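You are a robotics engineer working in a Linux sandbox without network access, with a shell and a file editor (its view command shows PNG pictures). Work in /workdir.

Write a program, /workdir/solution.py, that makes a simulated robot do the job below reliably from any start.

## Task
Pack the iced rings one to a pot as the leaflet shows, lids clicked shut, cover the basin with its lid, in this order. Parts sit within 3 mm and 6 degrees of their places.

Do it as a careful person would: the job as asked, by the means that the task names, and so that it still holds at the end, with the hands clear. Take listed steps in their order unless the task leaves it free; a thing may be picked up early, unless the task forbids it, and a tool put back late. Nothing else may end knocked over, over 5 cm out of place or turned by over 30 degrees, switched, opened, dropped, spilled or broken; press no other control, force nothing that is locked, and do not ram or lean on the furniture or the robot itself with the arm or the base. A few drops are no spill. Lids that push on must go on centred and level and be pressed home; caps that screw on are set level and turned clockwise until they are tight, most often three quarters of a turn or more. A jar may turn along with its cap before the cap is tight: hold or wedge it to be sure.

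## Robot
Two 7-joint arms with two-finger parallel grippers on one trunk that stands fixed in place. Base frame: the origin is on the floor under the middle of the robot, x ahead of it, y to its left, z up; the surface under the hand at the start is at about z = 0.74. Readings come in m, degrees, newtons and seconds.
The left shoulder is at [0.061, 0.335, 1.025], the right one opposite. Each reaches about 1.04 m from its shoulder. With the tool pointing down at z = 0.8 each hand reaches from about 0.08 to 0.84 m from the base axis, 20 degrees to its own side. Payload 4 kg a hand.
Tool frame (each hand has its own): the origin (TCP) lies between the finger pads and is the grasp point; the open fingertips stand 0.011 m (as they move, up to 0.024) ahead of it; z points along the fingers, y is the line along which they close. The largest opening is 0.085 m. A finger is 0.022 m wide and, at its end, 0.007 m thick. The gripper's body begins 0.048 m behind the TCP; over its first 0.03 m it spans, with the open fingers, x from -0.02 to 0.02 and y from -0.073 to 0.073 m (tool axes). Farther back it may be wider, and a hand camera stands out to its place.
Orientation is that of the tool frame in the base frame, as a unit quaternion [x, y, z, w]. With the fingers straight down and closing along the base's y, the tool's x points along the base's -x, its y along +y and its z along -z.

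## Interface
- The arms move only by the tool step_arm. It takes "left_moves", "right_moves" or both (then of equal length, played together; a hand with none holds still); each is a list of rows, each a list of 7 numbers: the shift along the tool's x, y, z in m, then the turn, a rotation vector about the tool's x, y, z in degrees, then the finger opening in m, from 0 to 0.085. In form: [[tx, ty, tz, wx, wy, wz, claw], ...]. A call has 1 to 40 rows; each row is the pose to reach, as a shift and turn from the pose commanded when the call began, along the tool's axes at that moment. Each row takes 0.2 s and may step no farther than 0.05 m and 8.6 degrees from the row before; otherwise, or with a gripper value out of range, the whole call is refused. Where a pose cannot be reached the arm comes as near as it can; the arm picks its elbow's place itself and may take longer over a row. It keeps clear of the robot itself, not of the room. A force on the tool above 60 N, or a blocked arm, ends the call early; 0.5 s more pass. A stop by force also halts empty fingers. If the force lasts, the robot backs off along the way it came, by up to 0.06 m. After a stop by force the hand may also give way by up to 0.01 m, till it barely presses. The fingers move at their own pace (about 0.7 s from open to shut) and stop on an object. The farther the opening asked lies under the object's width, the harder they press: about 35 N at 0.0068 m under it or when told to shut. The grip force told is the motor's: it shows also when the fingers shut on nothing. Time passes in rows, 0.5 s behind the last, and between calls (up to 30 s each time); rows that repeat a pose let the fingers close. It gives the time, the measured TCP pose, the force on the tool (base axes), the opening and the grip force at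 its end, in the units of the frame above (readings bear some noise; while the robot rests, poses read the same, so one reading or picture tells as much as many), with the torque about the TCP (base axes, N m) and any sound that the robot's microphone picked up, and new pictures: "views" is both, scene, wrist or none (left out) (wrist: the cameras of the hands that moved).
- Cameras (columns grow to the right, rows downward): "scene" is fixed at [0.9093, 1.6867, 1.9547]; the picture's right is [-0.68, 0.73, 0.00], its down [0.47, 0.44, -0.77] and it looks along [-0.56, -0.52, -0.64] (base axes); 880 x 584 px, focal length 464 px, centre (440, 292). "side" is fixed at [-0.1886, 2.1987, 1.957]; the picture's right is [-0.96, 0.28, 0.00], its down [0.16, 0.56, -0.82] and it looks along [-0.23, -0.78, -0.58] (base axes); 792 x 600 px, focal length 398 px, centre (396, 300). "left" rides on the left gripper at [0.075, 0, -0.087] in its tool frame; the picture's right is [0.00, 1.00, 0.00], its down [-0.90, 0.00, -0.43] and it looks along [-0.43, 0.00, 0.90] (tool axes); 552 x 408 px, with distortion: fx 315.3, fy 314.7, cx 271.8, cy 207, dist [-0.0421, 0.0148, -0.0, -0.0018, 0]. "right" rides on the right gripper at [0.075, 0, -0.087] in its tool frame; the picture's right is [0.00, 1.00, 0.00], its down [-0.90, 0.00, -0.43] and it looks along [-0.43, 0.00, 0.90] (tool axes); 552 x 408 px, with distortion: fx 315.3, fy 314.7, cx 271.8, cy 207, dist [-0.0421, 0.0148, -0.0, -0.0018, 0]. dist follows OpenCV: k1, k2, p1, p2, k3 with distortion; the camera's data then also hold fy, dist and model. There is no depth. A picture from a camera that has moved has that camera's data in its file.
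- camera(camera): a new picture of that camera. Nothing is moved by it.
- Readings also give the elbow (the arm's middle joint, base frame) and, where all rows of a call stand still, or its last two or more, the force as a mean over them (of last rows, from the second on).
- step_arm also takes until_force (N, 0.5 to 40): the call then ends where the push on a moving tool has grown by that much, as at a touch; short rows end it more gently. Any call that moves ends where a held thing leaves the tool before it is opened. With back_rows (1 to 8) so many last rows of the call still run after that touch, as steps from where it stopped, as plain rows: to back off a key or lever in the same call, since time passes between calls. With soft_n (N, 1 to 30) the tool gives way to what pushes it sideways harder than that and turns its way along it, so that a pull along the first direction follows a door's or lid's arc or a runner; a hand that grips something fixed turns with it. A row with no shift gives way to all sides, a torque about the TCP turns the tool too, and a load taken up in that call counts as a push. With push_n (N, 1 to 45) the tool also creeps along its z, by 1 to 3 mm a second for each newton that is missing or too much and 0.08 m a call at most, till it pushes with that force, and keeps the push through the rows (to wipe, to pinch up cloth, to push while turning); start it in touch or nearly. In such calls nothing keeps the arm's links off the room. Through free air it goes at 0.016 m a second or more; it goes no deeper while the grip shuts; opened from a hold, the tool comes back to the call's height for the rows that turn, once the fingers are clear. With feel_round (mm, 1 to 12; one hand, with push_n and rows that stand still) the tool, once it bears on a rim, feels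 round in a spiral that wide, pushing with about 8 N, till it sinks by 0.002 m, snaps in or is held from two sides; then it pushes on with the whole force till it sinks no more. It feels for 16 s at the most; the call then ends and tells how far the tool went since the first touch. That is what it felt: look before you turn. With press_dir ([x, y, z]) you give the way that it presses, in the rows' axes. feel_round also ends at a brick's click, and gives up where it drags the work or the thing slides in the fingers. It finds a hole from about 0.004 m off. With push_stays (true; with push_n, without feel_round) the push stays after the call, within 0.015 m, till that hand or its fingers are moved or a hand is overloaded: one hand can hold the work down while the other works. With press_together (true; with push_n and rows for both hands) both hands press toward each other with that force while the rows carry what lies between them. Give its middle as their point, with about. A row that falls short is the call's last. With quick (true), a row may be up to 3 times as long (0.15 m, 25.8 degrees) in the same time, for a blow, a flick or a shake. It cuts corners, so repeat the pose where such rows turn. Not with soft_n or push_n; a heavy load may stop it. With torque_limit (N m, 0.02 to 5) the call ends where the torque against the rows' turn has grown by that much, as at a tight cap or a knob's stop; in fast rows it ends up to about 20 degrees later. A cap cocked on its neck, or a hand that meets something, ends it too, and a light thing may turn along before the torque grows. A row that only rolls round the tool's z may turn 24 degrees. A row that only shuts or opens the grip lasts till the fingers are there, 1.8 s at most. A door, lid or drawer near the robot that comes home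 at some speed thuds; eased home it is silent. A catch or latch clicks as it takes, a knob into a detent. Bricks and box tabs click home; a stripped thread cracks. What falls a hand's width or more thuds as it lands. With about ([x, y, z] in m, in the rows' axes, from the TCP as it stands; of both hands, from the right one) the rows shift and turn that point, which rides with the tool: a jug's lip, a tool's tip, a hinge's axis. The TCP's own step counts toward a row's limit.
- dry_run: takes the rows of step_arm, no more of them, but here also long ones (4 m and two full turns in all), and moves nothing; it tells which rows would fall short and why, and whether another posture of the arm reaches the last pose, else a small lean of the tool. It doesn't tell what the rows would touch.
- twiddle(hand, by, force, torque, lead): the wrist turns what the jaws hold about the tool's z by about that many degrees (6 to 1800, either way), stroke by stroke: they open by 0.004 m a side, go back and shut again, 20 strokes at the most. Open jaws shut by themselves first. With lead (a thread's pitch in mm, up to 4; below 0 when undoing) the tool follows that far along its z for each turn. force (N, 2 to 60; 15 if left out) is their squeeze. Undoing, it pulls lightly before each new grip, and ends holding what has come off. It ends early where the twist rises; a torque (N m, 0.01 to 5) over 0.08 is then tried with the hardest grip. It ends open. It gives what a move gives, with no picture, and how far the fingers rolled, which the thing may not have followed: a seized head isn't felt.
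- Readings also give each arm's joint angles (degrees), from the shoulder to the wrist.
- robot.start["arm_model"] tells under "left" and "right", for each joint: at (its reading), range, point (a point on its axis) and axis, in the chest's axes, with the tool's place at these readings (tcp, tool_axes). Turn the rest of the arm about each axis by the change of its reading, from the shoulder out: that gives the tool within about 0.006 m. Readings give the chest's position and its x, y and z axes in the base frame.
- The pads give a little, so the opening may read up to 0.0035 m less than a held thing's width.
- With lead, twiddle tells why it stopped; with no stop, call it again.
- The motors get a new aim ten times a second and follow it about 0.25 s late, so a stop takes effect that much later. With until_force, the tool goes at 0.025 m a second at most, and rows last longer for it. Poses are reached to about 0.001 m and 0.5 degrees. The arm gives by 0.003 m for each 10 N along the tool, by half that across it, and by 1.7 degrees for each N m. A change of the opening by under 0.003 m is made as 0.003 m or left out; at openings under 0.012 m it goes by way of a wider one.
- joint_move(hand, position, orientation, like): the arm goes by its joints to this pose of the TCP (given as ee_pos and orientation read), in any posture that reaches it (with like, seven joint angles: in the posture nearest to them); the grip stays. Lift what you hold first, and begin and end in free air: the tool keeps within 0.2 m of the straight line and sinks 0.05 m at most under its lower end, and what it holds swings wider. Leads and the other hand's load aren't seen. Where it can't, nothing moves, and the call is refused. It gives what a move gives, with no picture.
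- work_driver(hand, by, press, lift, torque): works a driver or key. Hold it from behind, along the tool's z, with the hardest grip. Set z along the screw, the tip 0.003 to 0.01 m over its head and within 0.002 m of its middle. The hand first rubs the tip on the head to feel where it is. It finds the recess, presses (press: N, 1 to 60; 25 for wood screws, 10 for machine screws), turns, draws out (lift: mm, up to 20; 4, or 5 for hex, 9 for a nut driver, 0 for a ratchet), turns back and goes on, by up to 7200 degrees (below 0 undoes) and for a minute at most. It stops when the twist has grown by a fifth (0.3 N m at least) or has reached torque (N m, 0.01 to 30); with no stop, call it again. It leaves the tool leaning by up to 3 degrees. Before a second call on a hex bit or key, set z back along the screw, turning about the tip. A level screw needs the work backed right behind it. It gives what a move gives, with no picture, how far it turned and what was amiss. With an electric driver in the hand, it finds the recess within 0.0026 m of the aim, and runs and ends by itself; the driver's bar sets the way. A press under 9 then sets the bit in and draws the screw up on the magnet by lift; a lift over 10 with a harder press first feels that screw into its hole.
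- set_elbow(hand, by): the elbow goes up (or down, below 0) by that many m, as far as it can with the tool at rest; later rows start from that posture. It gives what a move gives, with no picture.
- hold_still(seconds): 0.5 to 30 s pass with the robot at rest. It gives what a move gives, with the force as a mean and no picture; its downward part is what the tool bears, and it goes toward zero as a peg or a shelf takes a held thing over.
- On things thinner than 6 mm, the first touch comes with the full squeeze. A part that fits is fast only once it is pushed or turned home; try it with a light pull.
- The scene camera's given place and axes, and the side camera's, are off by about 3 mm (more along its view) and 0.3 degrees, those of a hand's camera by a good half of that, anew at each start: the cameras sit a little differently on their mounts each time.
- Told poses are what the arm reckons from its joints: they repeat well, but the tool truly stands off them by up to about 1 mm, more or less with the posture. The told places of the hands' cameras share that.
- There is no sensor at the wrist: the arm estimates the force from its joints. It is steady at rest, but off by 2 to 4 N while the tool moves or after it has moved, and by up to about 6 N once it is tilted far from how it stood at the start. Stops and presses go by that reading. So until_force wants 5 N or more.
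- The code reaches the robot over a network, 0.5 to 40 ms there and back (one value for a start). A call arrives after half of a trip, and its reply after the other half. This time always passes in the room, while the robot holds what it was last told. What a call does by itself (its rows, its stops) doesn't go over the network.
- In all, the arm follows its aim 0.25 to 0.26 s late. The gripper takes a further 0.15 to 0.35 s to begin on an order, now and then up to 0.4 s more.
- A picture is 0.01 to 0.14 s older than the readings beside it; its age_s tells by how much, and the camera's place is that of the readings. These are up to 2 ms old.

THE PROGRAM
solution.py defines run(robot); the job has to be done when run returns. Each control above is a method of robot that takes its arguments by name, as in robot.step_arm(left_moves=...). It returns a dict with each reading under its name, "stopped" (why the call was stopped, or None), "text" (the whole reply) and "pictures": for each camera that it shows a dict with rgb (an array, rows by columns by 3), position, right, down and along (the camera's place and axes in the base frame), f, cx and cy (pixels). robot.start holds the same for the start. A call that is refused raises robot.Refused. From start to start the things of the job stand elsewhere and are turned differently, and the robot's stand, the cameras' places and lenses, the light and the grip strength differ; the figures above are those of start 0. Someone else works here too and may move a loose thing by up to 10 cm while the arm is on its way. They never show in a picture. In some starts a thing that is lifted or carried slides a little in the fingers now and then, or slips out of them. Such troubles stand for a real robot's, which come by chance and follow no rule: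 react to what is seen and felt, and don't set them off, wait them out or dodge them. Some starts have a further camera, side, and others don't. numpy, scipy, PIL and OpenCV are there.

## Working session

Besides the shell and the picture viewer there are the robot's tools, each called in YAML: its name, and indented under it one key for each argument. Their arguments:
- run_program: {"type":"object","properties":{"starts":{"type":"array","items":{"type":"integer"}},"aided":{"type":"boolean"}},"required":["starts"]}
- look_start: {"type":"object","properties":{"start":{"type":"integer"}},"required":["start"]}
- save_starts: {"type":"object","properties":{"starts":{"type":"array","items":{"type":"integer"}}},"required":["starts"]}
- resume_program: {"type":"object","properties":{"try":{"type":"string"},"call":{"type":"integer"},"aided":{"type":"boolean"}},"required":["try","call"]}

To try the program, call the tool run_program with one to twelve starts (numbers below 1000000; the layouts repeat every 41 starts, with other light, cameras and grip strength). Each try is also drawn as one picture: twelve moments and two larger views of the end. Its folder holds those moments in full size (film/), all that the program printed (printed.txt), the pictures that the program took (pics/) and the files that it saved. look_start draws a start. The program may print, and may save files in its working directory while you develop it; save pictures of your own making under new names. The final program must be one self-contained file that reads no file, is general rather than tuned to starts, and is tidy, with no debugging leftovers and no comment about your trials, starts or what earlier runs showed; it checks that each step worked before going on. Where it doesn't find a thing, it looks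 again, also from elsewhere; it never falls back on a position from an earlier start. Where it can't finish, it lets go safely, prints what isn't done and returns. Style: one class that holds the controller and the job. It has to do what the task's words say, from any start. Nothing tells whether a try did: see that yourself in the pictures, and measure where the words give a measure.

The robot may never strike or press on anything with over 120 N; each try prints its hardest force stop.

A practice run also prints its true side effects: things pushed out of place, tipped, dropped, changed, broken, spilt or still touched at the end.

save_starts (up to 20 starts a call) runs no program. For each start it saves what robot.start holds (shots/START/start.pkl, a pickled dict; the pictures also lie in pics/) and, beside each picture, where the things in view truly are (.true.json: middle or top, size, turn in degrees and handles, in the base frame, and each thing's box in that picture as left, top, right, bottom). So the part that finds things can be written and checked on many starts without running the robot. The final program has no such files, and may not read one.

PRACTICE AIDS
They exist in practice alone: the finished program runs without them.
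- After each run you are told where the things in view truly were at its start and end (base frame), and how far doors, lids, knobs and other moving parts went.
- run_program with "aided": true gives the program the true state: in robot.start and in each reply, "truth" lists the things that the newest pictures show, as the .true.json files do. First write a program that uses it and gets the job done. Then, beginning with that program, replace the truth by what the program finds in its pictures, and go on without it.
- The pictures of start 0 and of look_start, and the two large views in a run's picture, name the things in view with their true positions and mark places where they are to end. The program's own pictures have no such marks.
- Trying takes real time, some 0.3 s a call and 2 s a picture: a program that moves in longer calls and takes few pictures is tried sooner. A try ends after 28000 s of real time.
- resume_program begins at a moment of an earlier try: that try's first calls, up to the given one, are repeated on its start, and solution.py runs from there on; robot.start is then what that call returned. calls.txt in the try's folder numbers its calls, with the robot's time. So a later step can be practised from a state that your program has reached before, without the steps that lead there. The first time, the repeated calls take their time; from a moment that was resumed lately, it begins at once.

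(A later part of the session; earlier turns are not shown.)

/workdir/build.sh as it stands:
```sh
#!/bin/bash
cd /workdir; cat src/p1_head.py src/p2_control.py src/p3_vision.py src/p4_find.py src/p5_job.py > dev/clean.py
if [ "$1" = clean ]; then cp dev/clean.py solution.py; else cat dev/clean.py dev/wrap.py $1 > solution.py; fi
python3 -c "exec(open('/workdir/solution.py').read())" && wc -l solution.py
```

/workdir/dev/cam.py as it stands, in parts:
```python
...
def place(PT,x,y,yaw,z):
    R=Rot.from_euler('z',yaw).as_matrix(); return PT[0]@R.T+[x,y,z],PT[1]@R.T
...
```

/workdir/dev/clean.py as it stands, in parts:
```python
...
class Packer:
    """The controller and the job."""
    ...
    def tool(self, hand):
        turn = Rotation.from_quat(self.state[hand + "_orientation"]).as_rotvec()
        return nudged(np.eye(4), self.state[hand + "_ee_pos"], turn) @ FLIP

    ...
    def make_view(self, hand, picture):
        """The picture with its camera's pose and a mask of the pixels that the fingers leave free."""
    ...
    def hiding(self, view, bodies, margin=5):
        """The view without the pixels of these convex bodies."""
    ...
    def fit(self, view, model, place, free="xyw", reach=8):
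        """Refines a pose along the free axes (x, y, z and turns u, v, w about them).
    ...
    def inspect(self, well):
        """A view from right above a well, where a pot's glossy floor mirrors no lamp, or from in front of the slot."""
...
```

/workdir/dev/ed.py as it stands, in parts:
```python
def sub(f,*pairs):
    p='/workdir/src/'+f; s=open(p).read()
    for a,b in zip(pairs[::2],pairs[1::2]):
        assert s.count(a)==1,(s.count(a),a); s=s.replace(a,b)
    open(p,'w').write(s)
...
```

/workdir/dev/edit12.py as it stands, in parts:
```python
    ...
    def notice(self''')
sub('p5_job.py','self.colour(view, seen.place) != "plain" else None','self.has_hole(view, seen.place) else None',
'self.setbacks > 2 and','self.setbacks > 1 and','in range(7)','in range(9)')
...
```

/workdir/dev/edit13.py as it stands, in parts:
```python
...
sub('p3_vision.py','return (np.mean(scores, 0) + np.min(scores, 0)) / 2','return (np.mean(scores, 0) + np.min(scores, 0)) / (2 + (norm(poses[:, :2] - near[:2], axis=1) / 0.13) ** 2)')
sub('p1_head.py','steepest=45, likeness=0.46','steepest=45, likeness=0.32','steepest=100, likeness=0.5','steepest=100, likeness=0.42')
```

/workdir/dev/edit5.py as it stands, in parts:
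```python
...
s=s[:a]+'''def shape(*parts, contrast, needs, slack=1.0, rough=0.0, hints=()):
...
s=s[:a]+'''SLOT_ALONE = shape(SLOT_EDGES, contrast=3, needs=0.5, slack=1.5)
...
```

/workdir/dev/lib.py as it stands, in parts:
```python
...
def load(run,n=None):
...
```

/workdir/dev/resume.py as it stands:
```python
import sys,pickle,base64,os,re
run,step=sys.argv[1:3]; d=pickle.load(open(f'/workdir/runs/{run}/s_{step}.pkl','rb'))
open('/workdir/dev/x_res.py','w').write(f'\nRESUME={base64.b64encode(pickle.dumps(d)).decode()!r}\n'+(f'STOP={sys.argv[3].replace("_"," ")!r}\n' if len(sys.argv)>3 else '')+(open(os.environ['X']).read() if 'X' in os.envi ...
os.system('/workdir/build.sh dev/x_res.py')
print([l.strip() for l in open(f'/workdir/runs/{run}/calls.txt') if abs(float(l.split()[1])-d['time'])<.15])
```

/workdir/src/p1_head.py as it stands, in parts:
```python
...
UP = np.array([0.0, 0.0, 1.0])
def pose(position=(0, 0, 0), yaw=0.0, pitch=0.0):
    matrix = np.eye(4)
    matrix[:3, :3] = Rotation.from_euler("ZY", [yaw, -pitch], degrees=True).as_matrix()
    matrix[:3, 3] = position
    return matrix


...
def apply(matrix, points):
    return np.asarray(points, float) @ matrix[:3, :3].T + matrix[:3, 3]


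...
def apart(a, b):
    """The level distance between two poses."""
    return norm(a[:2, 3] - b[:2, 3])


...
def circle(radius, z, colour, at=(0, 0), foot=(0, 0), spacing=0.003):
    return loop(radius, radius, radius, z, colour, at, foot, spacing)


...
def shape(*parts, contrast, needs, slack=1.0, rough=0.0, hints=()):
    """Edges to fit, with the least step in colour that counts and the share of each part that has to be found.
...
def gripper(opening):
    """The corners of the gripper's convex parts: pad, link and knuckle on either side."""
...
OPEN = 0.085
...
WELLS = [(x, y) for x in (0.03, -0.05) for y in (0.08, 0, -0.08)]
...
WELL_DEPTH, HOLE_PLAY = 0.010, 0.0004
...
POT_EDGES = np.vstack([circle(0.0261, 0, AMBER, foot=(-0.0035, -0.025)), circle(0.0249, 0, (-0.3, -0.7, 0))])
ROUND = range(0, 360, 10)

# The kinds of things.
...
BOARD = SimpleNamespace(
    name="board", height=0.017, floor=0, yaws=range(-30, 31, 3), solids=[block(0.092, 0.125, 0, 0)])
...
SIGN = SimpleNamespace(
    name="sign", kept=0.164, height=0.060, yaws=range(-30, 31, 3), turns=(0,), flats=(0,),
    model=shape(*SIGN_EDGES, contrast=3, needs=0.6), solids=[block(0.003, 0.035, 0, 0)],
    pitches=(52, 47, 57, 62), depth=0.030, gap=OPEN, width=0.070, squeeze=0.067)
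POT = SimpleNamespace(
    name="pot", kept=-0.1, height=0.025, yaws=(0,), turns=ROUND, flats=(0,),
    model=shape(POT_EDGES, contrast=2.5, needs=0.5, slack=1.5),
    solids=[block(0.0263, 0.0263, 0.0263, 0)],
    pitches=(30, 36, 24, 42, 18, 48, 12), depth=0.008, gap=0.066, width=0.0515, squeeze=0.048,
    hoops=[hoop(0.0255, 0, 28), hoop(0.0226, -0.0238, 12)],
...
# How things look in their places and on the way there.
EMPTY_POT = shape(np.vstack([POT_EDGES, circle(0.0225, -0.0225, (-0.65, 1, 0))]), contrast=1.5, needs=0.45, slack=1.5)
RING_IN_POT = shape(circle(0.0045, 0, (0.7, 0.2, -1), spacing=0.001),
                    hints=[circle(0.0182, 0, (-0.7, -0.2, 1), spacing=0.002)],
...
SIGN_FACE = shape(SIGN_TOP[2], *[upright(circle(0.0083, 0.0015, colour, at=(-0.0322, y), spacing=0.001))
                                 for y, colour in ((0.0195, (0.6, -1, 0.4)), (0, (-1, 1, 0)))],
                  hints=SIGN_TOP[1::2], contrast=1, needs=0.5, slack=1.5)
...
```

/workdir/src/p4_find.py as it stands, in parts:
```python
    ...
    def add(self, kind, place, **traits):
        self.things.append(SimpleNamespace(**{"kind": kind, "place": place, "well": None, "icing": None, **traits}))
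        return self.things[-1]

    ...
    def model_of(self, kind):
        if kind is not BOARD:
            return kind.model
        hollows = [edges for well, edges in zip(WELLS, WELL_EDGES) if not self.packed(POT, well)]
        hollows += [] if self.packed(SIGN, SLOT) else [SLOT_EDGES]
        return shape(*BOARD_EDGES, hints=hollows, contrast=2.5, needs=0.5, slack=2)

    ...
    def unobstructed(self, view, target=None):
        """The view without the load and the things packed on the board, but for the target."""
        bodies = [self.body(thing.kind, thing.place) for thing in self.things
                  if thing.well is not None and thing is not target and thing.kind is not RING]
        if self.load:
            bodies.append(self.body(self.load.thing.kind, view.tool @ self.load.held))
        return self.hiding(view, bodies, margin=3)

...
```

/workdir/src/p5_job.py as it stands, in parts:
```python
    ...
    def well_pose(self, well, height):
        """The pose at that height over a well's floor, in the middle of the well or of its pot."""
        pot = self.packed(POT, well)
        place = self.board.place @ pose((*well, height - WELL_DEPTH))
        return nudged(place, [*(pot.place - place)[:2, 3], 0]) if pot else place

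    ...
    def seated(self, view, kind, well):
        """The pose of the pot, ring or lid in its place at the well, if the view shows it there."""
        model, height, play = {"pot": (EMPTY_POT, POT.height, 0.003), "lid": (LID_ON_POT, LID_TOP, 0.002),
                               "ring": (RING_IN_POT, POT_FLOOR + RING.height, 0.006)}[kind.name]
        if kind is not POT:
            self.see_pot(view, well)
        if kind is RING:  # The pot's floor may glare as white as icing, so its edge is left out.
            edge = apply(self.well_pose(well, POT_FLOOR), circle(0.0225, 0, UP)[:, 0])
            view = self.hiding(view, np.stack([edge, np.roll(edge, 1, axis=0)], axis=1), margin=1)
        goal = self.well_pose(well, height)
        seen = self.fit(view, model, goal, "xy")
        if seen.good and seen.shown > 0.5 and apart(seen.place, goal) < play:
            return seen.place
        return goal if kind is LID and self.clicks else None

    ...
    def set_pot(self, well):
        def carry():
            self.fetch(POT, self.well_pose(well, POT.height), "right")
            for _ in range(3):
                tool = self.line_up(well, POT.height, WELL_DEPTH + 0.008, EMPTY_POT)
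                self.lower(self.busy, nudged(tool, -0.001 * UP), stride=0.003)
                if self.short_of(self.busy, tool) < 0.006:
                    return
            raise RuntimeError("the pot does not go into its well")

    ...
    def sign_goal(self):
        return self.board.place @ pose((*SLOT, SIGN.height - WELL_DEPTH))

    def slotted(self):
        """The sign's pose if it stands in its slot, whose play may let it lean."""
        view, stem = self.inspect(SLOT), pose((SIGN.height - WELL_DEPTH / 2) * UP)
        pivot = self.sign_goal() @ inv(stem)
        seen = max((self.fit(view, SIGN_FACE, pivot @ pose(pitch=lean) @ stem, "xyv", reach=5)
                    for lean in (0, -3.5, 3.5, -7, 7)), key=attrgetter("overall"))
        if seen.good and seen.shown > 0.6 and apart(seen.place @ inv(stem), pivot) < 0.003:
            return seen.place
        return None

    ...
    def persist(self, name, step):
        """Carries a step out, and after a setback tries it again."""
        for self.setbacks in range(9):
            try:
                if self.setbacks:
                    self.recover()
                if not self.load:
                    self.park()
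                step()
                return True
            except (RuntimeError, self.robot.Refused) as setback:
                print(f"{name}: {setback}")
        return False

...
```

View /workdir/v/a.png

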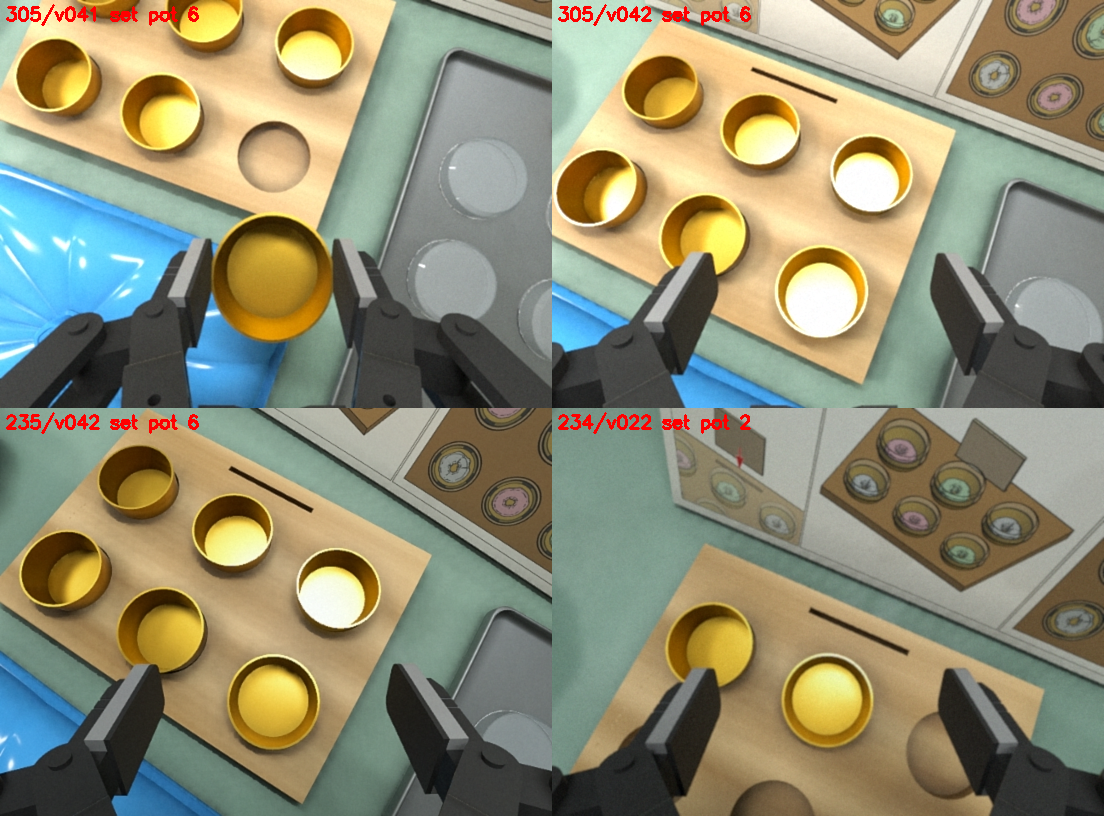

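```bash
cd /workdir; awk '/===== fill pot 6/,/===== fill pot 1/' runs/046_start305/log.txt | cut -c1-200 | tail -42; awk '/===== shut pot 6/,/===== set the sign/' runs/046_start305/log.txt | cut -c1-200 | grep -E "fit|!!|press"
```

```text
===== fill pot 6 440
 423.4 l park>travel n25 p [0.4608 0.4002 1.0896] y0 pi10 e [ 0.8  0.2 -0.4] 0.3 F [0.7, 0.3, -0.3] w 0.0473 0.2 q [ -69   33  -96   92 -142  -83  153] ey 0.55 
   plan left ring [0.679 0.392] yaw 40 pitch 42 clear 4.8 tilt 0 spin 40 z 0.751 t 0.2
   unfold right [ 19   7   2  91   3  72 -18] [ 19   7   2  91   3  72 -18] 0.8 None
   unfold left [ -69   33  -96   92 -142  -83  153] [-17   6  -6  93  -2  71  12] 14.1 None
 442.2 l set_ring>bring>carry>fetch>travel n17 p [0.6723 0.3892 0.8476] y40 pi42 e [-1.1  1.8 -0.4] 0.6 F [0.8, 0.2, -0.6] w 0.0473 0.1 q [ 37  49  43 104   7   8 -60] ey 0.14 
   view 55
     fit RING notice ok sup 0.89 sh 0.48 [0.6275 0.4049 0.751 ] y-0.0 d [-0.6 -0.9  0. ] 
     fit RING notice ok sup 1.00 sh 1.00 [0.6781 0.391  0.751 ] y-0.0 d [-0.7 -0.9  0. ] err [-1.9  1. ] top 0.758 tilt 0
     fit RING notice ok sup 0.95 sh 0.73 [0.7286 0.3764 0.751 ] y-0.0 d [-1.  -0.8  0. ] err [-1.4  0.4] top 0.758 tilt 0
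     fit RING notice ok sup 0.89 sh 0.48 [0.6275 0.4049 0.751 ] y-0.0 d [-0.3  2.4  0. ] 
 446.6 l set_ring>bring>carry>fetch>take>lower n18 p [0.6729 0.3866 0.7944] y40 pi42 e [0.2 0.1 0.2] 0.4 F [0.8, 0.6, 0.9] w 0.0473 0.1 q [ 37  56  43 105   5   2 -62] ey 0.13 
   view 56
     fit RING take ok sup 0.95 sh 1.00 [0.6781 0.3909 0.751 ] y-0.0 d [-0.  -0.1  0. ] err [-1.9  0.9] top 0.758 tilt 0
 449.4 l set_ring>bring>carry>fetch>take>seize>lower n11 p [0.673  0.3866 0.7716] y40 pi42 e [0.3 0.2 0.4] 0.2 F [1.7, 1.8, 1.9] w 0.0473 0.0 q [ 36  59  42 105   4  -1 -62] ey 0.12 
 450.9 l set_ring>bring>carry>fetch>take>seize n3 p [0.673  0.3865 0.7716] y40 pi42 e [0.2 0.  0.2] 0.2 F [1.9, 1.9, 1.8] w 0.0355 6.6 q [ 36  59  42 105   4  -1 -62] ey 0.12 
 456.0 l set_ring>bring>carry>line_up>travel n23 p [ 0.6458 -0.0053  0.8458] y-30 pi42 e [-0.9  0.2 -0.8] 0.3 F [2.2, 2.0, 0.0] w 0.0355 6.8 q [ 35  43   8 102  37  -9 -40] ey 0.17 
   view 57
     fit BOARD still_there ok sup 1.00 sh 0.60 [0.7641 0.036  0.757 ] y0.1 d [-0.  -0.1  0. ] err [-0.9  1. ] top 0.757 tilt 0
     fit POT see_pot ok sup 0.52 sh 1.00 [ 0.7136 -0.0444  0.772 ] y0.1 d [ 0.5 -0.2  0. ] err [1.6 1.6] top 0.787 tilt 15
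 458.2 l set_ring>bring>carry>line_up>travel n8 p [ 0.7068 -0.0406  0.8464] y-30 pi42 e [-1.   0.3 -0.2] 0.4 F [0.4, -0.6, 0.2] w 0.0355 6.6 q [ 27  49  -4  86  41   3 -38] ey 0.19 
 461.8 l set_ring>bring>carry>line_up>lower n15 p [ 0.7074 -0.0412  0.8065] y-30 pi42 e [-0.4 -0.3 -0.1] 0.3 F [2.1, 1.0, 0.9] w 0.0355 6.9 q [ 31  53   2  87  39  -3 -39] ey 0.16 
   view 58
     fit RING_IN_POT line_up ok sup 1.00 sh 0.80 [ 0.7126 -0.0446  0.7859] y-30.2 d [-0.6 -0.   0. ] err [-1.4  0.4] top 0.793 tilt 0
     fit BOARD still_there ok sup 1.00 sh 0.47 [0.7643 0.0358 0.757 ] y0.0 d [ 0.2 -0.3  0. ] err [-0.7  0.8] top 0.757 tilt 0
 464.2 l set_ring>bring>carry>lower n9 p [ 0.7079 -0.0413  0.798 ] y-30 pi42 e [-0.6 -0.4 -0.6] 0.4 F [3.0, 1.4, -0.7] w 0.0355 7.3 q [ 32  54   4  87  38  -4 -40] ey 0.15 
 465.5 l set_ring>bring>release n4 p [ 0.7079 -0.0413  0.7979] y-30 pi42 e [ 0.   0.  -0.1] 0.0 F [3.0, 1.3, -0.8] w 0.0473 0.1 q [ 32  54   4  87  38  -4 -40] ey 0.15 
 467.4 l set_ring>bring>release>rise n7 p [ 0.7076 -0.0413  0.8429] y-30 pi42 e [-0.3  0.  -0.1] 0.0 F [2.4, 0.5, -2.0] w 0.0473 0.1 q [ 28  50  -3  86  39   3 -38] ey 0.19 
   view 59
     fit POT see_pot ok sup 0.90 sh 1.00 [ 0.714  -0.0439  0.772 ] y0.0 d [0.2 0.7 0. ] err [-1.   1.1] top 0.772 tilt 0
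     fit RING_IN_POT seated ok sup 1.00 sh 1.00 [ 0.7132 -0.0439  0.7585] y0.0 d [-0.8 -0.   0. ] err [-0.8  0.1] top 0.766 tilt 0
===== fill pot 1 490
     fit BOARD still_there ok sup 1.00 sh 0.78 [0.7646 0.0354 0.757 ] y0.2 d [ 0.  -0.2  0. ] err [-0.4  0.4] top 0.757 tilt 0
     fit POT see_pot ok sup 0.80 sh 1.00 [ 0.7146 -0.0446  0.772 ] y0.2 d [ 0.2 -0.3  0. ] err [-0.4  0.4] top 0.772 tilt 0
     fit RING_IN_POT seated ok sup 1.00 sh 1.00 [ 0.7138 -0.0444  0.7585] y0.2 d [-0.8  0.2  0. ] err [-0.2 -0.4] top 0.766 tilt 0
     fit LID notice ok sup 0.94 sh 1.00 [ 0.7963 -0.3682  0.76  ] y-0.0 d [-0.1 -0.   0. ] 
     fit LID notice ok sup 0.70 sh 0.52 [ 0.7626 -0.4429  0.756 ] y-0.0 d [2.2 1.8 0. ] 
     fit LID take ok sup 1.00 sh 1.00 [ 0.7965 -0.3682  0.76  ] y-0.0 d [0.2 0.  0. ] 
     fit BOARD still_there ok sup 1.00 sh 0.33 [0.7645 0.0358 0.757 ] y0.1 d [-0.1  0.4  0. ] err [-0.5  0.8] top 0.757 tilt 0
     fit POT see_pot ok sup 0.50 sh 1.00 [ 0.7145 -0.0443  0.772 ] y0.1 d [ 0.  -0.1  0. ] err [-0.5  0.7] top 0.772 tilt 0
     fit LID_IN_HAND line_up ok sup 1.00 sh 0.77 [ 0.7154 -0.0437  0.7946] y30.1 d [0.  0.3 0. ] 
     fit BOARD still_there ok sup 1.00 sh 0.40 [0.7646 0.0359 0.757 ] y0.1 d [0.1 0.2 0. ] err [-0.4  0.9] top 0.757 tilt 0
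     fit POT see_pot ok sup 0.67 sh 1.00 [ 0.714  -0.0448  0.772 ] y0.1 d [-0.6 -0.7  0. ] err [-1.   0.2] top 0.772 tilt 0
     fit LID_ON_POT seated ok sup 1.00 sh 1.00 [ 0.7141 -0.0447  0.783 ] y0.1 d [0.1 0.1 0. ] 
1004.9 r set_lid>press n6 p [ 0.7119 -0.0458  0.8285] y30 pi30 e [-0.2 -0.1 -0.3] 0.2 F [-0.6, 0.3, 1.9] w 0.0 27.3 q [ 47  57  48  83 -75  41  60] ey -0.08 
1007.2 r set_lid>press>lower n9 p [ 0.7121 -0.0462  0.8107] y30 pi30 e [ 0.  -0.5 -0.1] 0.2 F [-1.6, -0.5, 2.3] w 0.0 27.0 q [ 46  58  46  83 -77  40  62] ey -0.08 
1010.5 r set_lid>press n14 p [ 0.712  -0.0459  0.808 ] y30 pi31 e [-0.1  0.  -2.7] 1.0 F [-2.2, 0.8, 16.5] w 0.0 26.6 q [ 46  58  45  84 -79  38  65] ey -0.08 
1012.4 r set_lid>press n7 p [ 0.7202 -0.0426  0.843 ] y30 pi30 e [ -2.9  -1.6 -13.5] 1.0 F [-1.8, 1.0, 0.2] w 0.0 26.5 q [ 46  56  48  80 -72  42  57] ey -0.08 ['heard: snap']
1014.1 r set_lid>press n6 p [ 0.7117 -0.0458  0.8379] y30 pi30 e [-0.6  0.2 -0.4] 0.0 F [0.0, 1.0, 1.3] w 0.0708 0.0 q [ 46  55  47  82 -72  41  59] ey -0.08 
     fit POT see_pot ok sup 0.55 sh 1.00 [ 0.7143 -0.045   0.772 ] y0.1 d [ 0.3 -0.2  0. ] err [ 0.3 -0. ] top 0.772 tilt 0
     fit LID_ON_POT seated ok sup 1.00 sh 1.00 [ 0.714  -0.0451  0.783 ] y0.1 d [-0.3 -0.1  0. ] 
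```

```bash
cd /workdir; cat > dev/end_sheet.py <<'E'
import sys,glob,cv2,json,numpy as np,os
ims=[]
for run in sorted(glob.glob(f'/workdir/runs/{sys.argv[1]}_start*'),key=lambda r:int(r.split('start')[1])):
    fs=sorted(glob.glob(run+'/pics/*.png'),key=lambda f:int(os.path.basename(f).split('_')[0]))
    r=[f for f in fs if f.endswith('right.png')][-1]; l=[f for f in fs if f.endswith('left.png')][-1]
    a=cv2.imread(r)[100:408,60:492]; b=cv2.resize(cv2.imread(l)[60:330,130:422],(216,200),interpolation=cv2.INTER_AREA)
    b=np.vstack([b,np.zeros((108,216,3),np.uint8)]); cv2.putText(b,run.split('start')[1],(10,270),0,1.2,(0,255,255),2)
    ims.append(np.hstack([a,b]))
while len(ims)%3: ims.append(ims[0]*0)
cv2.imwrite('/workdir/v/a.png',np.vstack([np.hstack(ims[i:i+3]) for i in range(0,len(ims),3)]))
E
python3 dev/end_sheet.py 049
python3 - <<'E'
import sys; sys.path.insert(0,'/workdir/dev')
exec(open('/workdir/dev/ed.py').read())
import inspect; print(inspect.signature(sub))
E
cat dev/ed.py | head -20
```

```text
(f, *pairs)
def sub(f,*pairs):
    p='/workdir/src/'+f; s=open(p).read()
    for a,b in zip(pairs[::2],pairs[1::2]):
        assert s.count(a)==1,(s.count(a),a); s=s.replace(a,b)
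    open(p,'w').write(s)
def method(f,name,text):
    import re
    p='/workdir/src/'+f; s=open(p).read()
    m=re.search(r'(    @staticmethod\n)?    def '+name+r'\(.*?\n(?=\n    (def |@|# ---)|\n\ndef |\n?\Z)',s,re.S); assert m,name
    s=s[:m.start()]+text.strip('\n')+'\n'+s[m.end():] if text.strip() else s[:m.start()]+s[m.end()+1:]
    open(p,'w').write(s)
```

View /workdir/v/a.png

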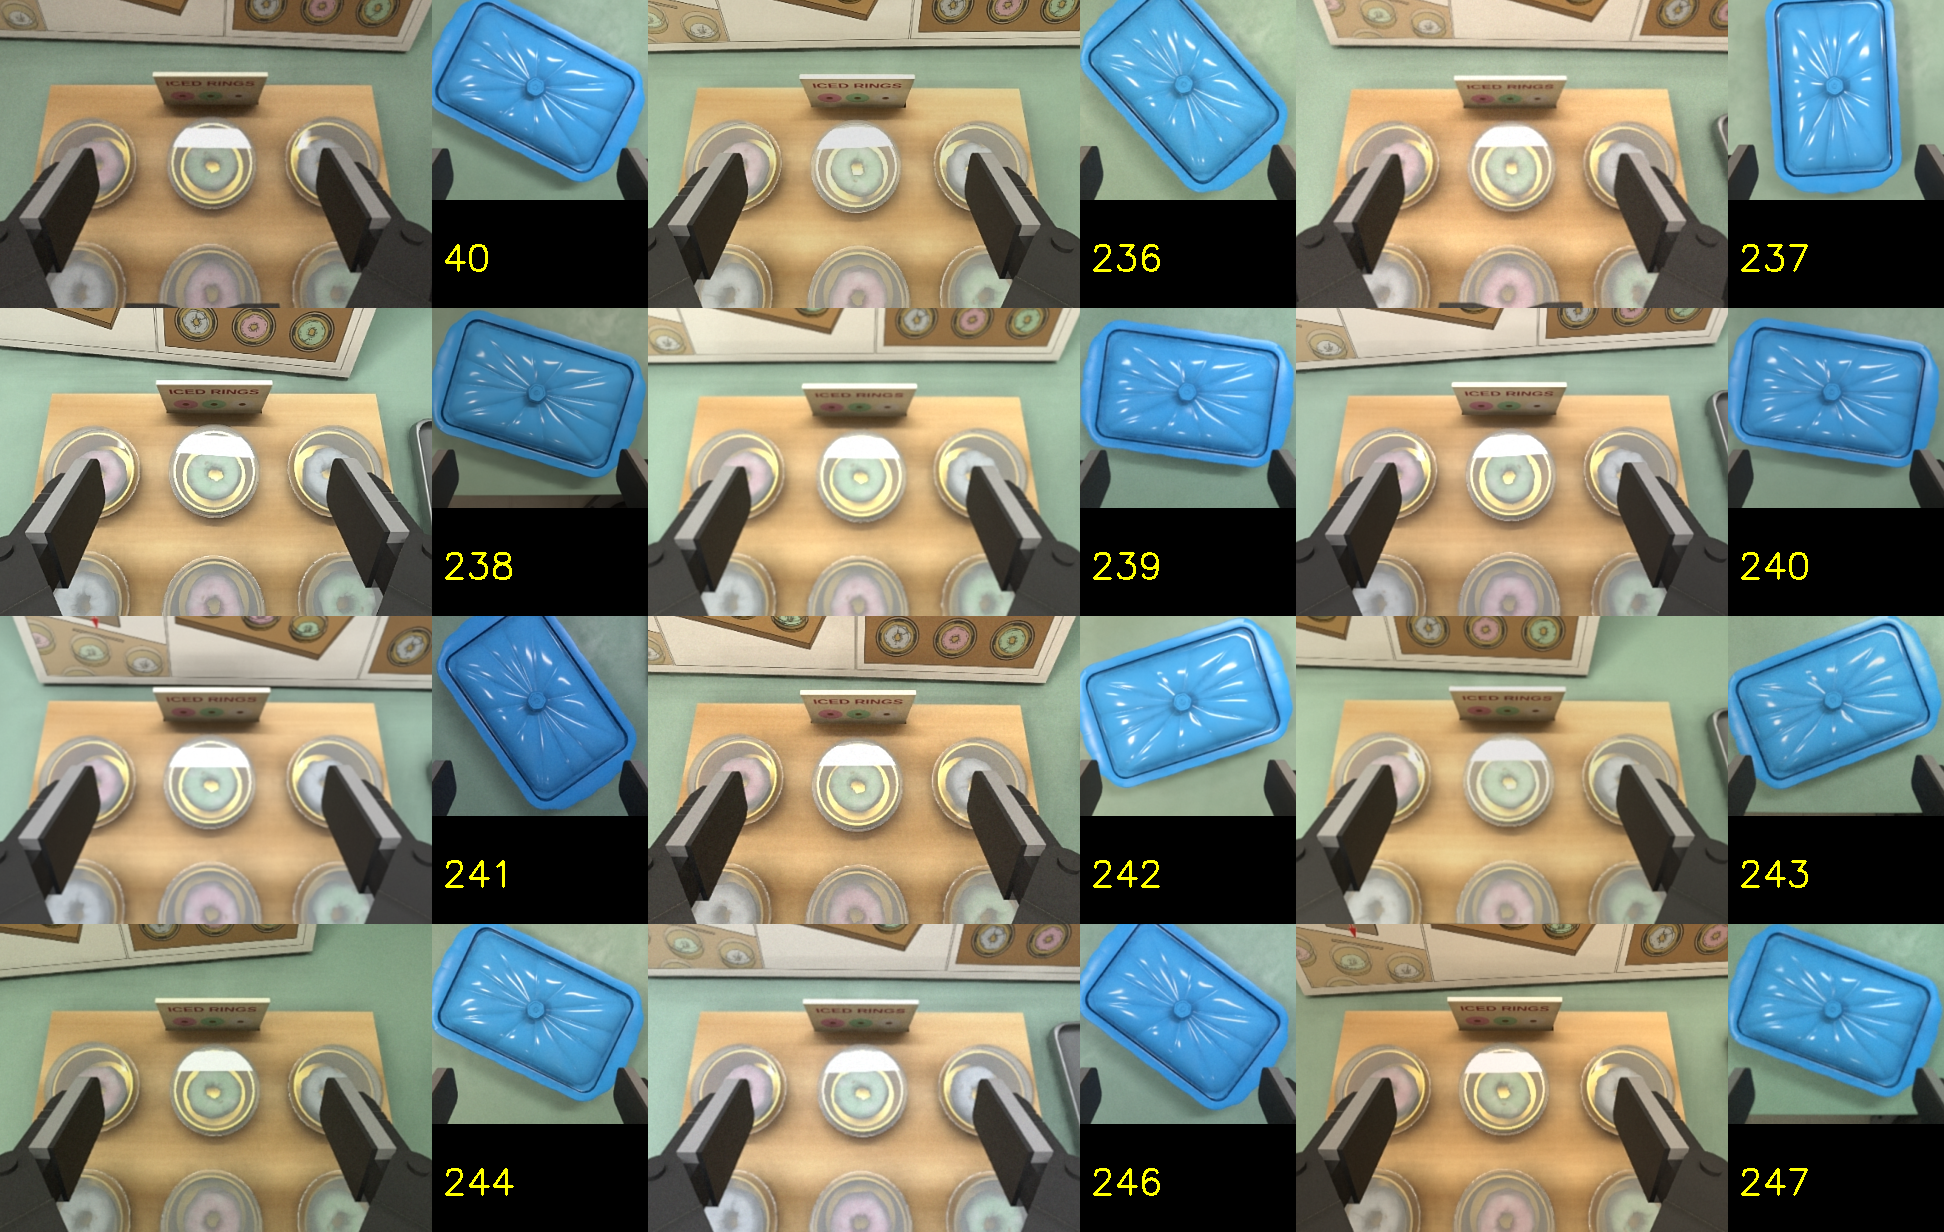

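```bash
cd /workdir; mkdir -p bak/b34 && cp src/* bak/b34/ && python3 - <<'E'
exec(open('/workdir/dev/ed.py').read())
sub('p1_head.py',
'EMPTY_POT = shape(np.vstack([POT_EDGES, circle(0.0225, -0.0225, (-0.65, 1, 0))]), contrast=1.5, needs=0.45, slack=1.5)\n',
'POT_IN_HAND = shape(EMPTY_POT_EDGES, contrast=1.5, needs=0.45, slack=1.5)\nPOT_IN_WELL = shape(EMPTY_POT_EDGES, contrast=1.5, needs=0.62, slack=1.5)\n',
'ROUND = range(0, 360, 10)\n','EMPTY_POT_EDGES = np.vstack([POT_EDGES, circle(0.0225, -0.0225, (-0.65, 1, 0))])\nROUND = range(0, 360, 10)\n')
sub('p5_job.py','"pot": (EMPTY_POT, POT.height','"pot": (POT_IN_WELL, POT.height','WELL_DEPTH + 0.008, EMPTY_POT)','WELL_DEPTH + 0.008, POT_IN_HAND)',
'        if seen.good and seen.shown > 0.6 and apart(seen.place @ inv(stem), pivot) < 0.003:',
'        if seen.support > 0.8 and seen.shown > 0.6 and apart(seen.place @ inv(stem), pivot) < 0.003:',
'for self.setbacks in range(9):','for self.setbacks in range(12):')
E
cat > dev/t_238.py <<'E'
exec(open('/workdir/dev/lib.py').read())
import json
st=pickle.load(open('/workdir/runs/048_start310/v001.pkl','rb'))['state']
for n in (464,473,483,549,559,568,657):
    pic=json.load(open(f'/workdir/runs/049_start238/pics/{n}_right.json')); pic['rgb']=cv2.imread(f'/workdir/runs/049_start238/pics/{n}_right.png')[:,:,::-1].copy()
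    P=Packer(SimpleNamespace(start=dict(st))); w=P.make_view('right',pic)
    w.tool=w.camera@inv(inv(P.tool('right'))@P.make_view('right',{**pickle.load(open('/workdir/runs/048_start310/v001.pkl','rb'))['picture'],'rgb':pic['rgb']}).camera)
    w.free[:]=0; w.free[3:-28,3:-3]=1; w=P.hiding(w,[apply(w.tool,p) for p in gripper(OPEN)])
    P.board=P.add(BOARD,pose((.773,.05,.757),4))
    for well in WELLS: P.add(POT,P.well_pose(well,POT.height),well=well)
    P.board.place=P.fit(P.unobstructed(w),P.model_of(BOARD),P.board.place).place; P.inspect=lambda well:w
    stem=pose((SIGN.height - WELL_DEPTH / 2) * UP); pivot=P.sign_goal()@inv(stem)
    fits=[P.fit(w,SIGN_FACE,pivot@pose(pitch=lean)@stem,"xyv",reach=5) for lean in (0,-3.5,3.5,-7,7)]
    print(n,P.board.place[:2,3],[f'{f.support:.2f}/{f.overall:.2f}' for f in fits],P.slotted() is not None)
E
python3 dev/t_238.py; timeout 400 python3 dev/t_slot.py | awk '{print $3,$4}' | sort | uniq -c
```

```text
464 [0.7749 0.0501] ['0.00/0.33', '0.29/0.44', '0.31/0.62', '0.27/0.43', '0.58/0.69'] False
473 [0.7747 0.0506] ['0.21/0.39', '0.21/0.41', '0.31/0.55', '0.21/0.37', '0.58/0.62'] False
483 [0.7747 0.0504] ['0.29/0.42', '0.00/0.41', '0.44/0.69', '0.02/0.41', '0.57/0.58'] False
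549 [0.7747 0.0504] ['0.10/0.46', '0.10/0.47', '0.54/0.65', '0.19/0.24', '0.54/0.64'] False
559 [0.7746 0.0503] ['0.23/0.38', '0.00/0.34', '0.35/0.49', '0.02/0.34', '0.60/0.61'] False
568 [0.7749 0.0504] ['0.21/0.34', '0.02/0.41', '0.33/0.63', '0.00/0.20', '0.33/0.64'] False
657 [0.7744 0.0502] ['1.00/1.00', '1.00/1.00', '1.00/0.99', '1.00/0.99', '0.00/0.58'] True
      1  
     13 ? Y
     16 OUT n
     54 in Y
```

```bash
cd /workdir; python3 dev/resume.py 046_start305 set_pot_6 fill_pot_4; grep -E " 31[0-9]\.[0-9] s| 32[0-9]\.[0-9] s" runs/046_start305/calls.txt
```

```text
1534 solution.py
['92 287.6 s step_arm']
100 310.9 s step_arm
101 312.9 s step_arm
102 314.9 s step_arm
103 316.3 s step_arm
104 318.0 s step_arm
105 321.3 s step_arm
106 322.2 s joint_move
107 324.5 s joint_move
108 329.0 s step_arm
```

resume_program:
  try: "046_start305"
  call: 105
  aided: true

```text
start 305: the program ran to its end; ended at 5517 s after 1292 calls; force stops 0; side effects: none; picture: runs/050_start305/film.png
truly, at the start (base frame, m): filling board middle [0.765, 0.035, 0.748], turned -90.0 degrees; biscuit pot middle [0.518, -0.195, 0.756], turned -89.0 degrees; iced ring middle [0.663, 0.333, 0.75], turned -106.0 degrees; biscuit pot middle [0.518, -0.281, 0.756], turned -89.0 degrees; iced ring middle [0.58, 0.419, 0.75], turned -56.0 degrees; biscuit pot middle [0.495, -0.37, 0.756], turned 29.0 degrees; iced ring middle [0.613, 0.347, 0.75], turned -6.0 degrees; biscuit pot middle [0.597, -0.194, 0.756], turned -89.0 degrees; iced ring middle [0.73, 0.376, 0.75], turned 44.0 degrees; biscuit pot middle [0.597, -0.28, 0.756], turned -89.0 degrees; iced ring middle [0.563, 0.361, 0.75], turned 94.0 degrees; biscuit pot middle [0.597, -0.355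, 0.756], turned 95.0 degrees; iced ring middle [0.68, 0.39, 0.75], turned 144.0 degrees; flavour sign middle [0.818, -0.278, 0.774], turned -89.0 degrees; pot lid middle [0.676, -0.193, 0.752], turned -89.0 degrees; pot lid middle [0.676, -0.279, 0.752], turned -89.0 degrees
truly, at the end (base frame, m): filling board middle [0.765, 0.035, 0.748], turned -90.0 degrees; biscuit pot middle [0.795, 0.036, 0.759], turned -79.0 degrees; iced ring middle [0.663, 0.333, 0.75], turned -106.0 degrees; biscuit pot middle [0.795, -0.045, 0.759], turned -80.0 degrees; iced ring middle [0.58, 0.419, 0.75], turned -56.0 degrees; biscuit pot middle [0.712, -0.046, 0.765], turned 54.0 degrees; iced ring middle [0.613, 0.347, 0.75], turned -6.0 degrees; biscuit pot middle [0.715, 0.036, 0.759], turned -70.0 degrees; iced ring middle [0.73, 0.376, 0.75], turned 44.0 degrees; biscuit pot middle [0.714, 0.115, 0.759], turned -72.0 degrees; iced ring middle [0.563, 0.361, 0.75], turned 94.0 degrees; biscuit pot middle [0.795, 0.116, 0.759], turned 125.0 degrees; iced ring middle [0.68, 0.39, 0.75], turned 144.0 degrees; flavour sign middle [0.818, -0.278, 0.774], turned -89.0 degrees; pot lid middle [0.676, -0.193, 0.752], turned -89.0 degrees; pot lid middle [0.676, -0.279, 0.752], turned -89.0 degrees
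set pot 6: the pot is not where it was
set pot 6: no loose pot is to be seen
set pot 6: no loose pot is to be seen
set pot 6: no loose pot is to be seen
set pot 6: no loose pot is to be seen
set pot 6: no loose pot is to be seen
set pot 6: no loose pot is to be seen
set pot 6: no loose pot is to be seen
set pot 6: no loose pot is to be seen
set pot 6: no loose pot is to be seen
set pot 6: no loose pot is to be seen
set pot 6: no loose pot is to be seen
Not done: set pot 6, fill pot 4, fill pot 5, fill pot 6, fill pot 1, fill pot 2, fill pot 3, shut pot 1, shut pot 2, shut pot 3, shut pot 4, shut pot 5, shut pot 6, set the sign up, cover the basin.
```

```bash
cd /workdir; grep -E "SCAN|!!!!|seated|plan " runs/050_start305/log.txt | cut -c1-150 | head -45
```

```text
   plan right pot [ 0.496 -0.37 ] yaw -30 pitch 30 clear 11.8 tilt 0 spin -30 z 0.769 t 0.0
!!!! RuntimeError('the pot is not where it was')
     fit POT_IN_WELL seated NO sup 0.56 sh 1.00 [ 0.7137 -0.045   0.772 ] y0.2 d [-1.1 -0.2  0. ] err [1.7 1. ] top 0.787 tilt 16
   SCAN 9 pot -1.47 [ 0.447 -0.325  0.787] tilt 5 off 66 err [-265. -279.   22.] true tilt 16 t 11
   SCAN 12 pot -1.47 [ 0.647 -0.343  0.802] tilt 29 off 67 err [ -65. -297.   37.] true tilt 16 t 10
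   SCAN 15 pot -1.47 [ 0.57  -0.298  0.792] tilt 94 off 30 err [-142. -252.   27.] true tilt 16 t 7
   SCAN 18 pot -1.47 [ 0.488 -0.335  0.801] tilt 2 off 57 err [-224. -289.   36.] true tilt 16 t 7
   SCAN 21 pot -1.47 [ 0.364 -0.391  0.758] tilt 1 off 47 err [-348. -345.   -7.] true tilt 16 t 8
   SCAN 24 pot -1.47 [ 0.421 -0.429  0.764] tilt 19 off 35 err [-291. -383.   -1.] true tilt 16 t 9
   SCAN 27 pot -1.47 [ 0.524 -0.476  0.795] tilt 89 off 32 err [-188. -430.   30.] true tilt 16 t 10
   SCAN 30 pot -1.47 [ 0.609 -0.271  0.77 ] tilt 93 off 54 err [-103. -225.    5.] true tilt 16 t 10
   SCAN 33 pot -1.43 [ 0.681 -0.136  0.803] tilt 47 off 149 err [-31. -90.  38.] true tilt 16 t 9
   SCAN 36 pot -1.27 [ 0.66  -0.115  0.815] tilt 63 off 106 err [-52. -69.  50.] true tilt 16 t 12
   SCAN 39 pot -1.43 [ 0.611 -0.108  0.809] tilt 96 off 138 err [-101.  -62.   44.] true tilt 16 t 11
   SCAN 42 pot -1.47 [ 0.481 -0.321  0.804] tilt 67 off 44 err [-231. -275.   39.] true tilt 16 t 7
   SCAN 45 pot -1.47 [ 0.545 -0.327  0.762] tilt 21 off 47 err [-167. -281.   -3.] true tilt 16 t 6
   SCAN 48 pot -1.47 [ 0.547 -0.372  0.765] tilt 9 off 54 err [-165. -326.   -0.] true tilt 16 t 8
!!!! RuntimeError('no loose pot is to be seen')
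     fit POT_IN_WELL seated NO sup 0.56 sh 1.00 [ 0.7139 -0.0451  0.772 ] y0.2 d [-0.8 -0.3  0. ] err [1.9 0.9] top 0.787 tilt 16
   SCAN 64 pot -1.47 [ 0.504 -0.365  0.772] tilt 39 off 9 err [-208. -319.    7.] true tilt 16 t 12
   SCAN 67 pot -1.47 [ 0.566 -0.398  0.785] tilt 6 off 34 err [-146. -352.   20.] true tilt 16 t 12
   SCAN 70 pot -1.47 [ 0.566 -0.25   0.768] tilt 5 off 49 err [-146. -204.    3.] true tilt 16 t 10
   SCAN 73 pot -1.47 [ 0.426 -0.312  0.786] tilt 19 off 32 err [-286. -266.   21.] true tilt 16 t 9
   SCAN 76 pot -1.47 [ 0.376 -0.371  0.756] tilt 43 off 30 err [-336. -325.   -9.] true tilt 16 t 7
   SCAN 79 pot -1.47 [ 0.467 -0.445  0.78 ] tilt 51 off 17 err [-245. -399.   15.] true tilt 16 t 9
   SCAN 82 pot -1.47 [ 0.549 -0.449  0.761] tilt 24 off 8 err [-163. -403.   -4.] true tilt 16 t 11
   SCAN 85 pot -1.47 [ 0.568 -0.28   0.807] tilt 88 off 13 err [-144. -234.   42.] true tilt 16 t 9
   SCAN 88 pot -1.43 [ 0.676 -0.133  0.8  ] tilt 45 off 150 err [-36. -87.  35.] true tilt 16 t 12
   SCAN 91 pot -1.28 [ 0.665 -0.098  0.784] tilt 62 off 123 err [-47. -52.  19.] true tilt 16 t 11
   SCAN 94 pot -1.43 [ 0.625 -0.115  0.808] tilt 49 off 144 err [-87. -69.  43.] true tilt 16 t 12
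   SCAN 97 pot -1.47 [ 0.464 -0.307  0.765] tilt 47 off 27 err [-248. -261.    0.] true tilt 16 t 11
   SCAN 100 pot -1.47 [ 0.556 -0.359  0.757] tilt 1 off 47 err [-156. -313.   -8.] true tilt 16 t 11
   SCAN 103 pot -1.47 [ 0.623 -0.357  0.764] tilt 16 off 24 err [ -89. -311.   -1.] true tilt 16 t 11
!!!! RuntimeError('no loose pot is to be seen')
     fit POT_IN_WELL seated NO sup 0.53 sh 1.00 [ 0.7141 -0.0448  0.772 ] y0.1 d [-0.8 -0.4  0. ] err [2.1 1.2] top 0.787 tilt 16
   SCAN 119 pot -1.47 [ 0.513 -0.467  0.784] tilt 85 off 99 err [-199. -421.   19.] true tilt 16 t 7
   SCAN 122 pot -1.47 [ 0.602 -0.269  0.768] tilt 9 off 103 err [-110. -223.    3.] true tilt 16 t 8
   SCAN 125 pot -1.47 [ 0.629 -0.271  0.756] tilt 0 off 91 err [ -83. -225.   -9.] true tilt 16 t 8
   SCAN 128 pot -1.47 [ 0.43  -0.236  0.802] tilt 55 off 60 err [-282. -190.   37.] true tilt 16 t 7
   SCAN 131 pot -1.47 [ 0.413 -0.424  0.763] tilt 80 off 55 err [-299. -378.   -2.] true tilt 16 t 9
   SCAN 134 pot -1.47 [ 0.418 -0.472  0.791] tilt 26 off 41 err [-294. -426.   26.] true tilt 16 t 11
   SCAN 137 pot -1.47 [ 0.592 -0.413  0.774] tilt 97 off 62 err [-120. -367.    9.] true tilt 16 t 11
   SCAN 140 pot -1.47 [ 0.527 -0.256  0.783] tilt 63 off 36 err [-185. -210.   18.] true tilt 16 t 7
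   SCAN 143 pot -1.41 [ 0.72  -0.121  0.801] tilt 30 off 176 err [  8. -75.  36.] true tilt 16 t 9
   SCAN 146 pot -1.28 [ 0.668 -0.101  0.79 ] tilt 61 off 122 err [-44. -55.  25.] true tilt 16 t 10
```

```bash
cd /workdir; cp bak/b34/p1_head.py src/p1_head.py; python3 - <<'E'
exec(open('/workdir/dev/ed.py').read())
sub('p5_job.py','"pot": (POT_IN_WELL, POT.height','"pot": (EMPTY_POT, POT.height','WELL_DEPTH + 0.008, POT_IN_HAND)','WELL_DEPTH + 0.008, EMPTY_POT)',
'        if seen.good and seen.shown > 0.5 and apart(seen.place, goal) < play:\n',
'        canted = kind is POT and seen.support < 0.66 - 0.03 * self.setbacks\n        if seen.good and not canted and seen.shown > 0.5 and apart(seen.place, goal) < play:\n',
'for self.setbacks in range(12):','for self.setbacks in range(9):')
E
cat > dev/x_tilt.py <<'E'

_sp = Packer.set_pot
def _set_pot(s, well):
    if not s.setbacks:
        s.last_seen = s.well_pose(well, 0.07); raise RuntimeError("dropped")
    if s.setbacks == 1: _sp(s, well)
Packer.set_pot = _set_pot
_sc = Packer.scan
def _scan(s, *a):
    if time.time() - s.t0 > 120: raise RuntimeError("test time is up")
    return _sc(s, *a)
Packer.scan = _scan
E
X=dev/x_tilt.py python3 dev/resume.py 046_start305 set_pot_6 fill_pot_4; diff -r bak/b34 src
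```

```text
1545 solution.py
['92 287.6 s step_arm']
diff -r bak/b34/p5_job.py src/p5_job.py
192c192,193
<         if seen.good and seen.shown > 0.5 and apart(seen.place, goal) < play:
---
>         canted = kind is POT and seen.support < 0.66 - 0.03 * self.setbacks
>         if seen.good and not canted and seen.shown > 0.5 and apart(seen.place, goal) < play:
323c324
<         if seen.good and seen.shown > 0.6 and apart(seen.place @ inv(stem), pivot) < 0.003:
---
>         if seen.support > 0.8 and seen.shown > 0.6 and apart(seen.place @ inv(stem), pivot) < 0.003:
```

resume_program:
  try: "046_start305"
  call: 105
  aided: true

```text
start 305: the program ran to its end; ended at 459 s after 48 calls; force stops 0; side effects: none; picture: runs/051_start305/film.png
truly, at the start (base frame, m): filling board middle [0.765, 0.035, 0.748], turned -90.0 degrees; biscuit pot middle [0.518, -0.195, 0.756], turned -89.0 degrees; iced ring middle [0.663, 0.333, 0.75], turned -106.0 degrees; biscuit pot middle [0.518, -0.281, 0.756], turned -89.0 degrees; iced ring middle [0.58, 0.419, 0.75], turned -56.0 degrees; biscuit pot middle [0.495, -0.37, 0.756], turned 29.0 degrees; iced ring middle [0.613, 0.347, 0.75], turned -6.0 degrees; biscuit pot middle [0.597, -0.194, 0.756], turned -89.0 degrees; iced ring middle [0.73, 0.376, 0.75], turned 44.0 degrees; biscuit pot middle [0.597, -0.28, 0.756], turned -89.0 degrees; iced ring middle [0.563, 0.361, 0.75], turned 94.0 degrees; biscuit pot middle [0.597, -0.355, 0.756], turned 95.0 degrees; iced ring middle [0.68, 0.39, 0.75], turned 144.0 degrees; flavour sign middle [0.818, -0.278, 0.774], turned -89.0 degrees; pot lid middle [0.676, -0.193, 0.752], turned -89.0 degrees; pot lid middle [0.676, -0.279, 0.752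], turned -89.0 degrees
truly, at the end (base frame, m): filling board middle [0.765, 0.034, 0.748], turned -90.0 degrees; biscuit pot middle [0.795, 0.035, 0.759], turned -79.0 degrees; iced ring middle [0.663, 0.333, 0.75], turned -106.0 degrees; biscuit pot middle [0.796, -0.045, 0.759], turned -80.0 degrees; iced ring middle [0.58, 0.419, 0.75], turned -56.0 degrees; biscuit pot middle [0.715, -0.046, 0.759], turned 52.0 degrees; iced ring middle [0.613, 0.347, 0.75], turned -6.0 degrees; biscuit pot middle [0.715, 0.035, 0.759], turned -69.0 degrees; iced ring middle [0.73, 0.376, 0.75], turned 44.0 degrees; biscuit pot middle [0.714, 0.114, 0.759], turned -72.0 degrees; iced ring middle [0.563, 0.361, 0.75], turned 94.0 degrees; biscuit pot middle [0.795, 0.115, 0.759], turned 125.0 degrees; iced ring middle [0.68, 0.39, 0.75], turned 144.0 degrees; flavour sign middle [0.818, -0.278, 0.774], turned -89.0 degrees; pot lid middle [0.676, -0.193, 0.752], turned -89.0 degrees; pot lid middle [0.676, -0.279, 0.752], turned -89.0 degrees
set pot 6: dropped
The job is done.
```

```bash
cd /workdir; grep -E "SCAN|!!!!|seated|plan " runs/051_start305/log.txt | cut -c1-150 | head -20; ./build.sh clean; awk 'length>120' solution.py | wc -l
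```

```text
!!!! RuntimeError('dropped')
     fit EMPTY_POT seated ok sup 0.55 sh 1.00 [ 0.7136 -0.0449  0.772 ] y0.2 d [-0.9 -0.3  0. ] err [1.6 1.1] top 0.787 tilt 16
   SCAN 8 pot 2.16 [ 0.712 -0.045  0.762] tilt 13 off 3 err [ 0.  1. -3.] true tilt 16 t 8
   plan right pot [ 0.715 -0.045] yaw 20 pitch 20 clear 8.6 tilt 0 spin 20 z 0.775 t 0.0
   plan right pot [ 0.596 -0.195] yaw 20 pitch 30 clear 15.4 tilt 0 spin 20 z 0.769 t 0.0
     fit EMPTY_POT seated ok sup 0.80 sh 1.00 [ 0.7152 -0.0455  0.772 ] y0.3 d [0.2 0.1 0. ] err [0.2 0.5] top 0.772 tilt 0
1436 solution.py
0
```

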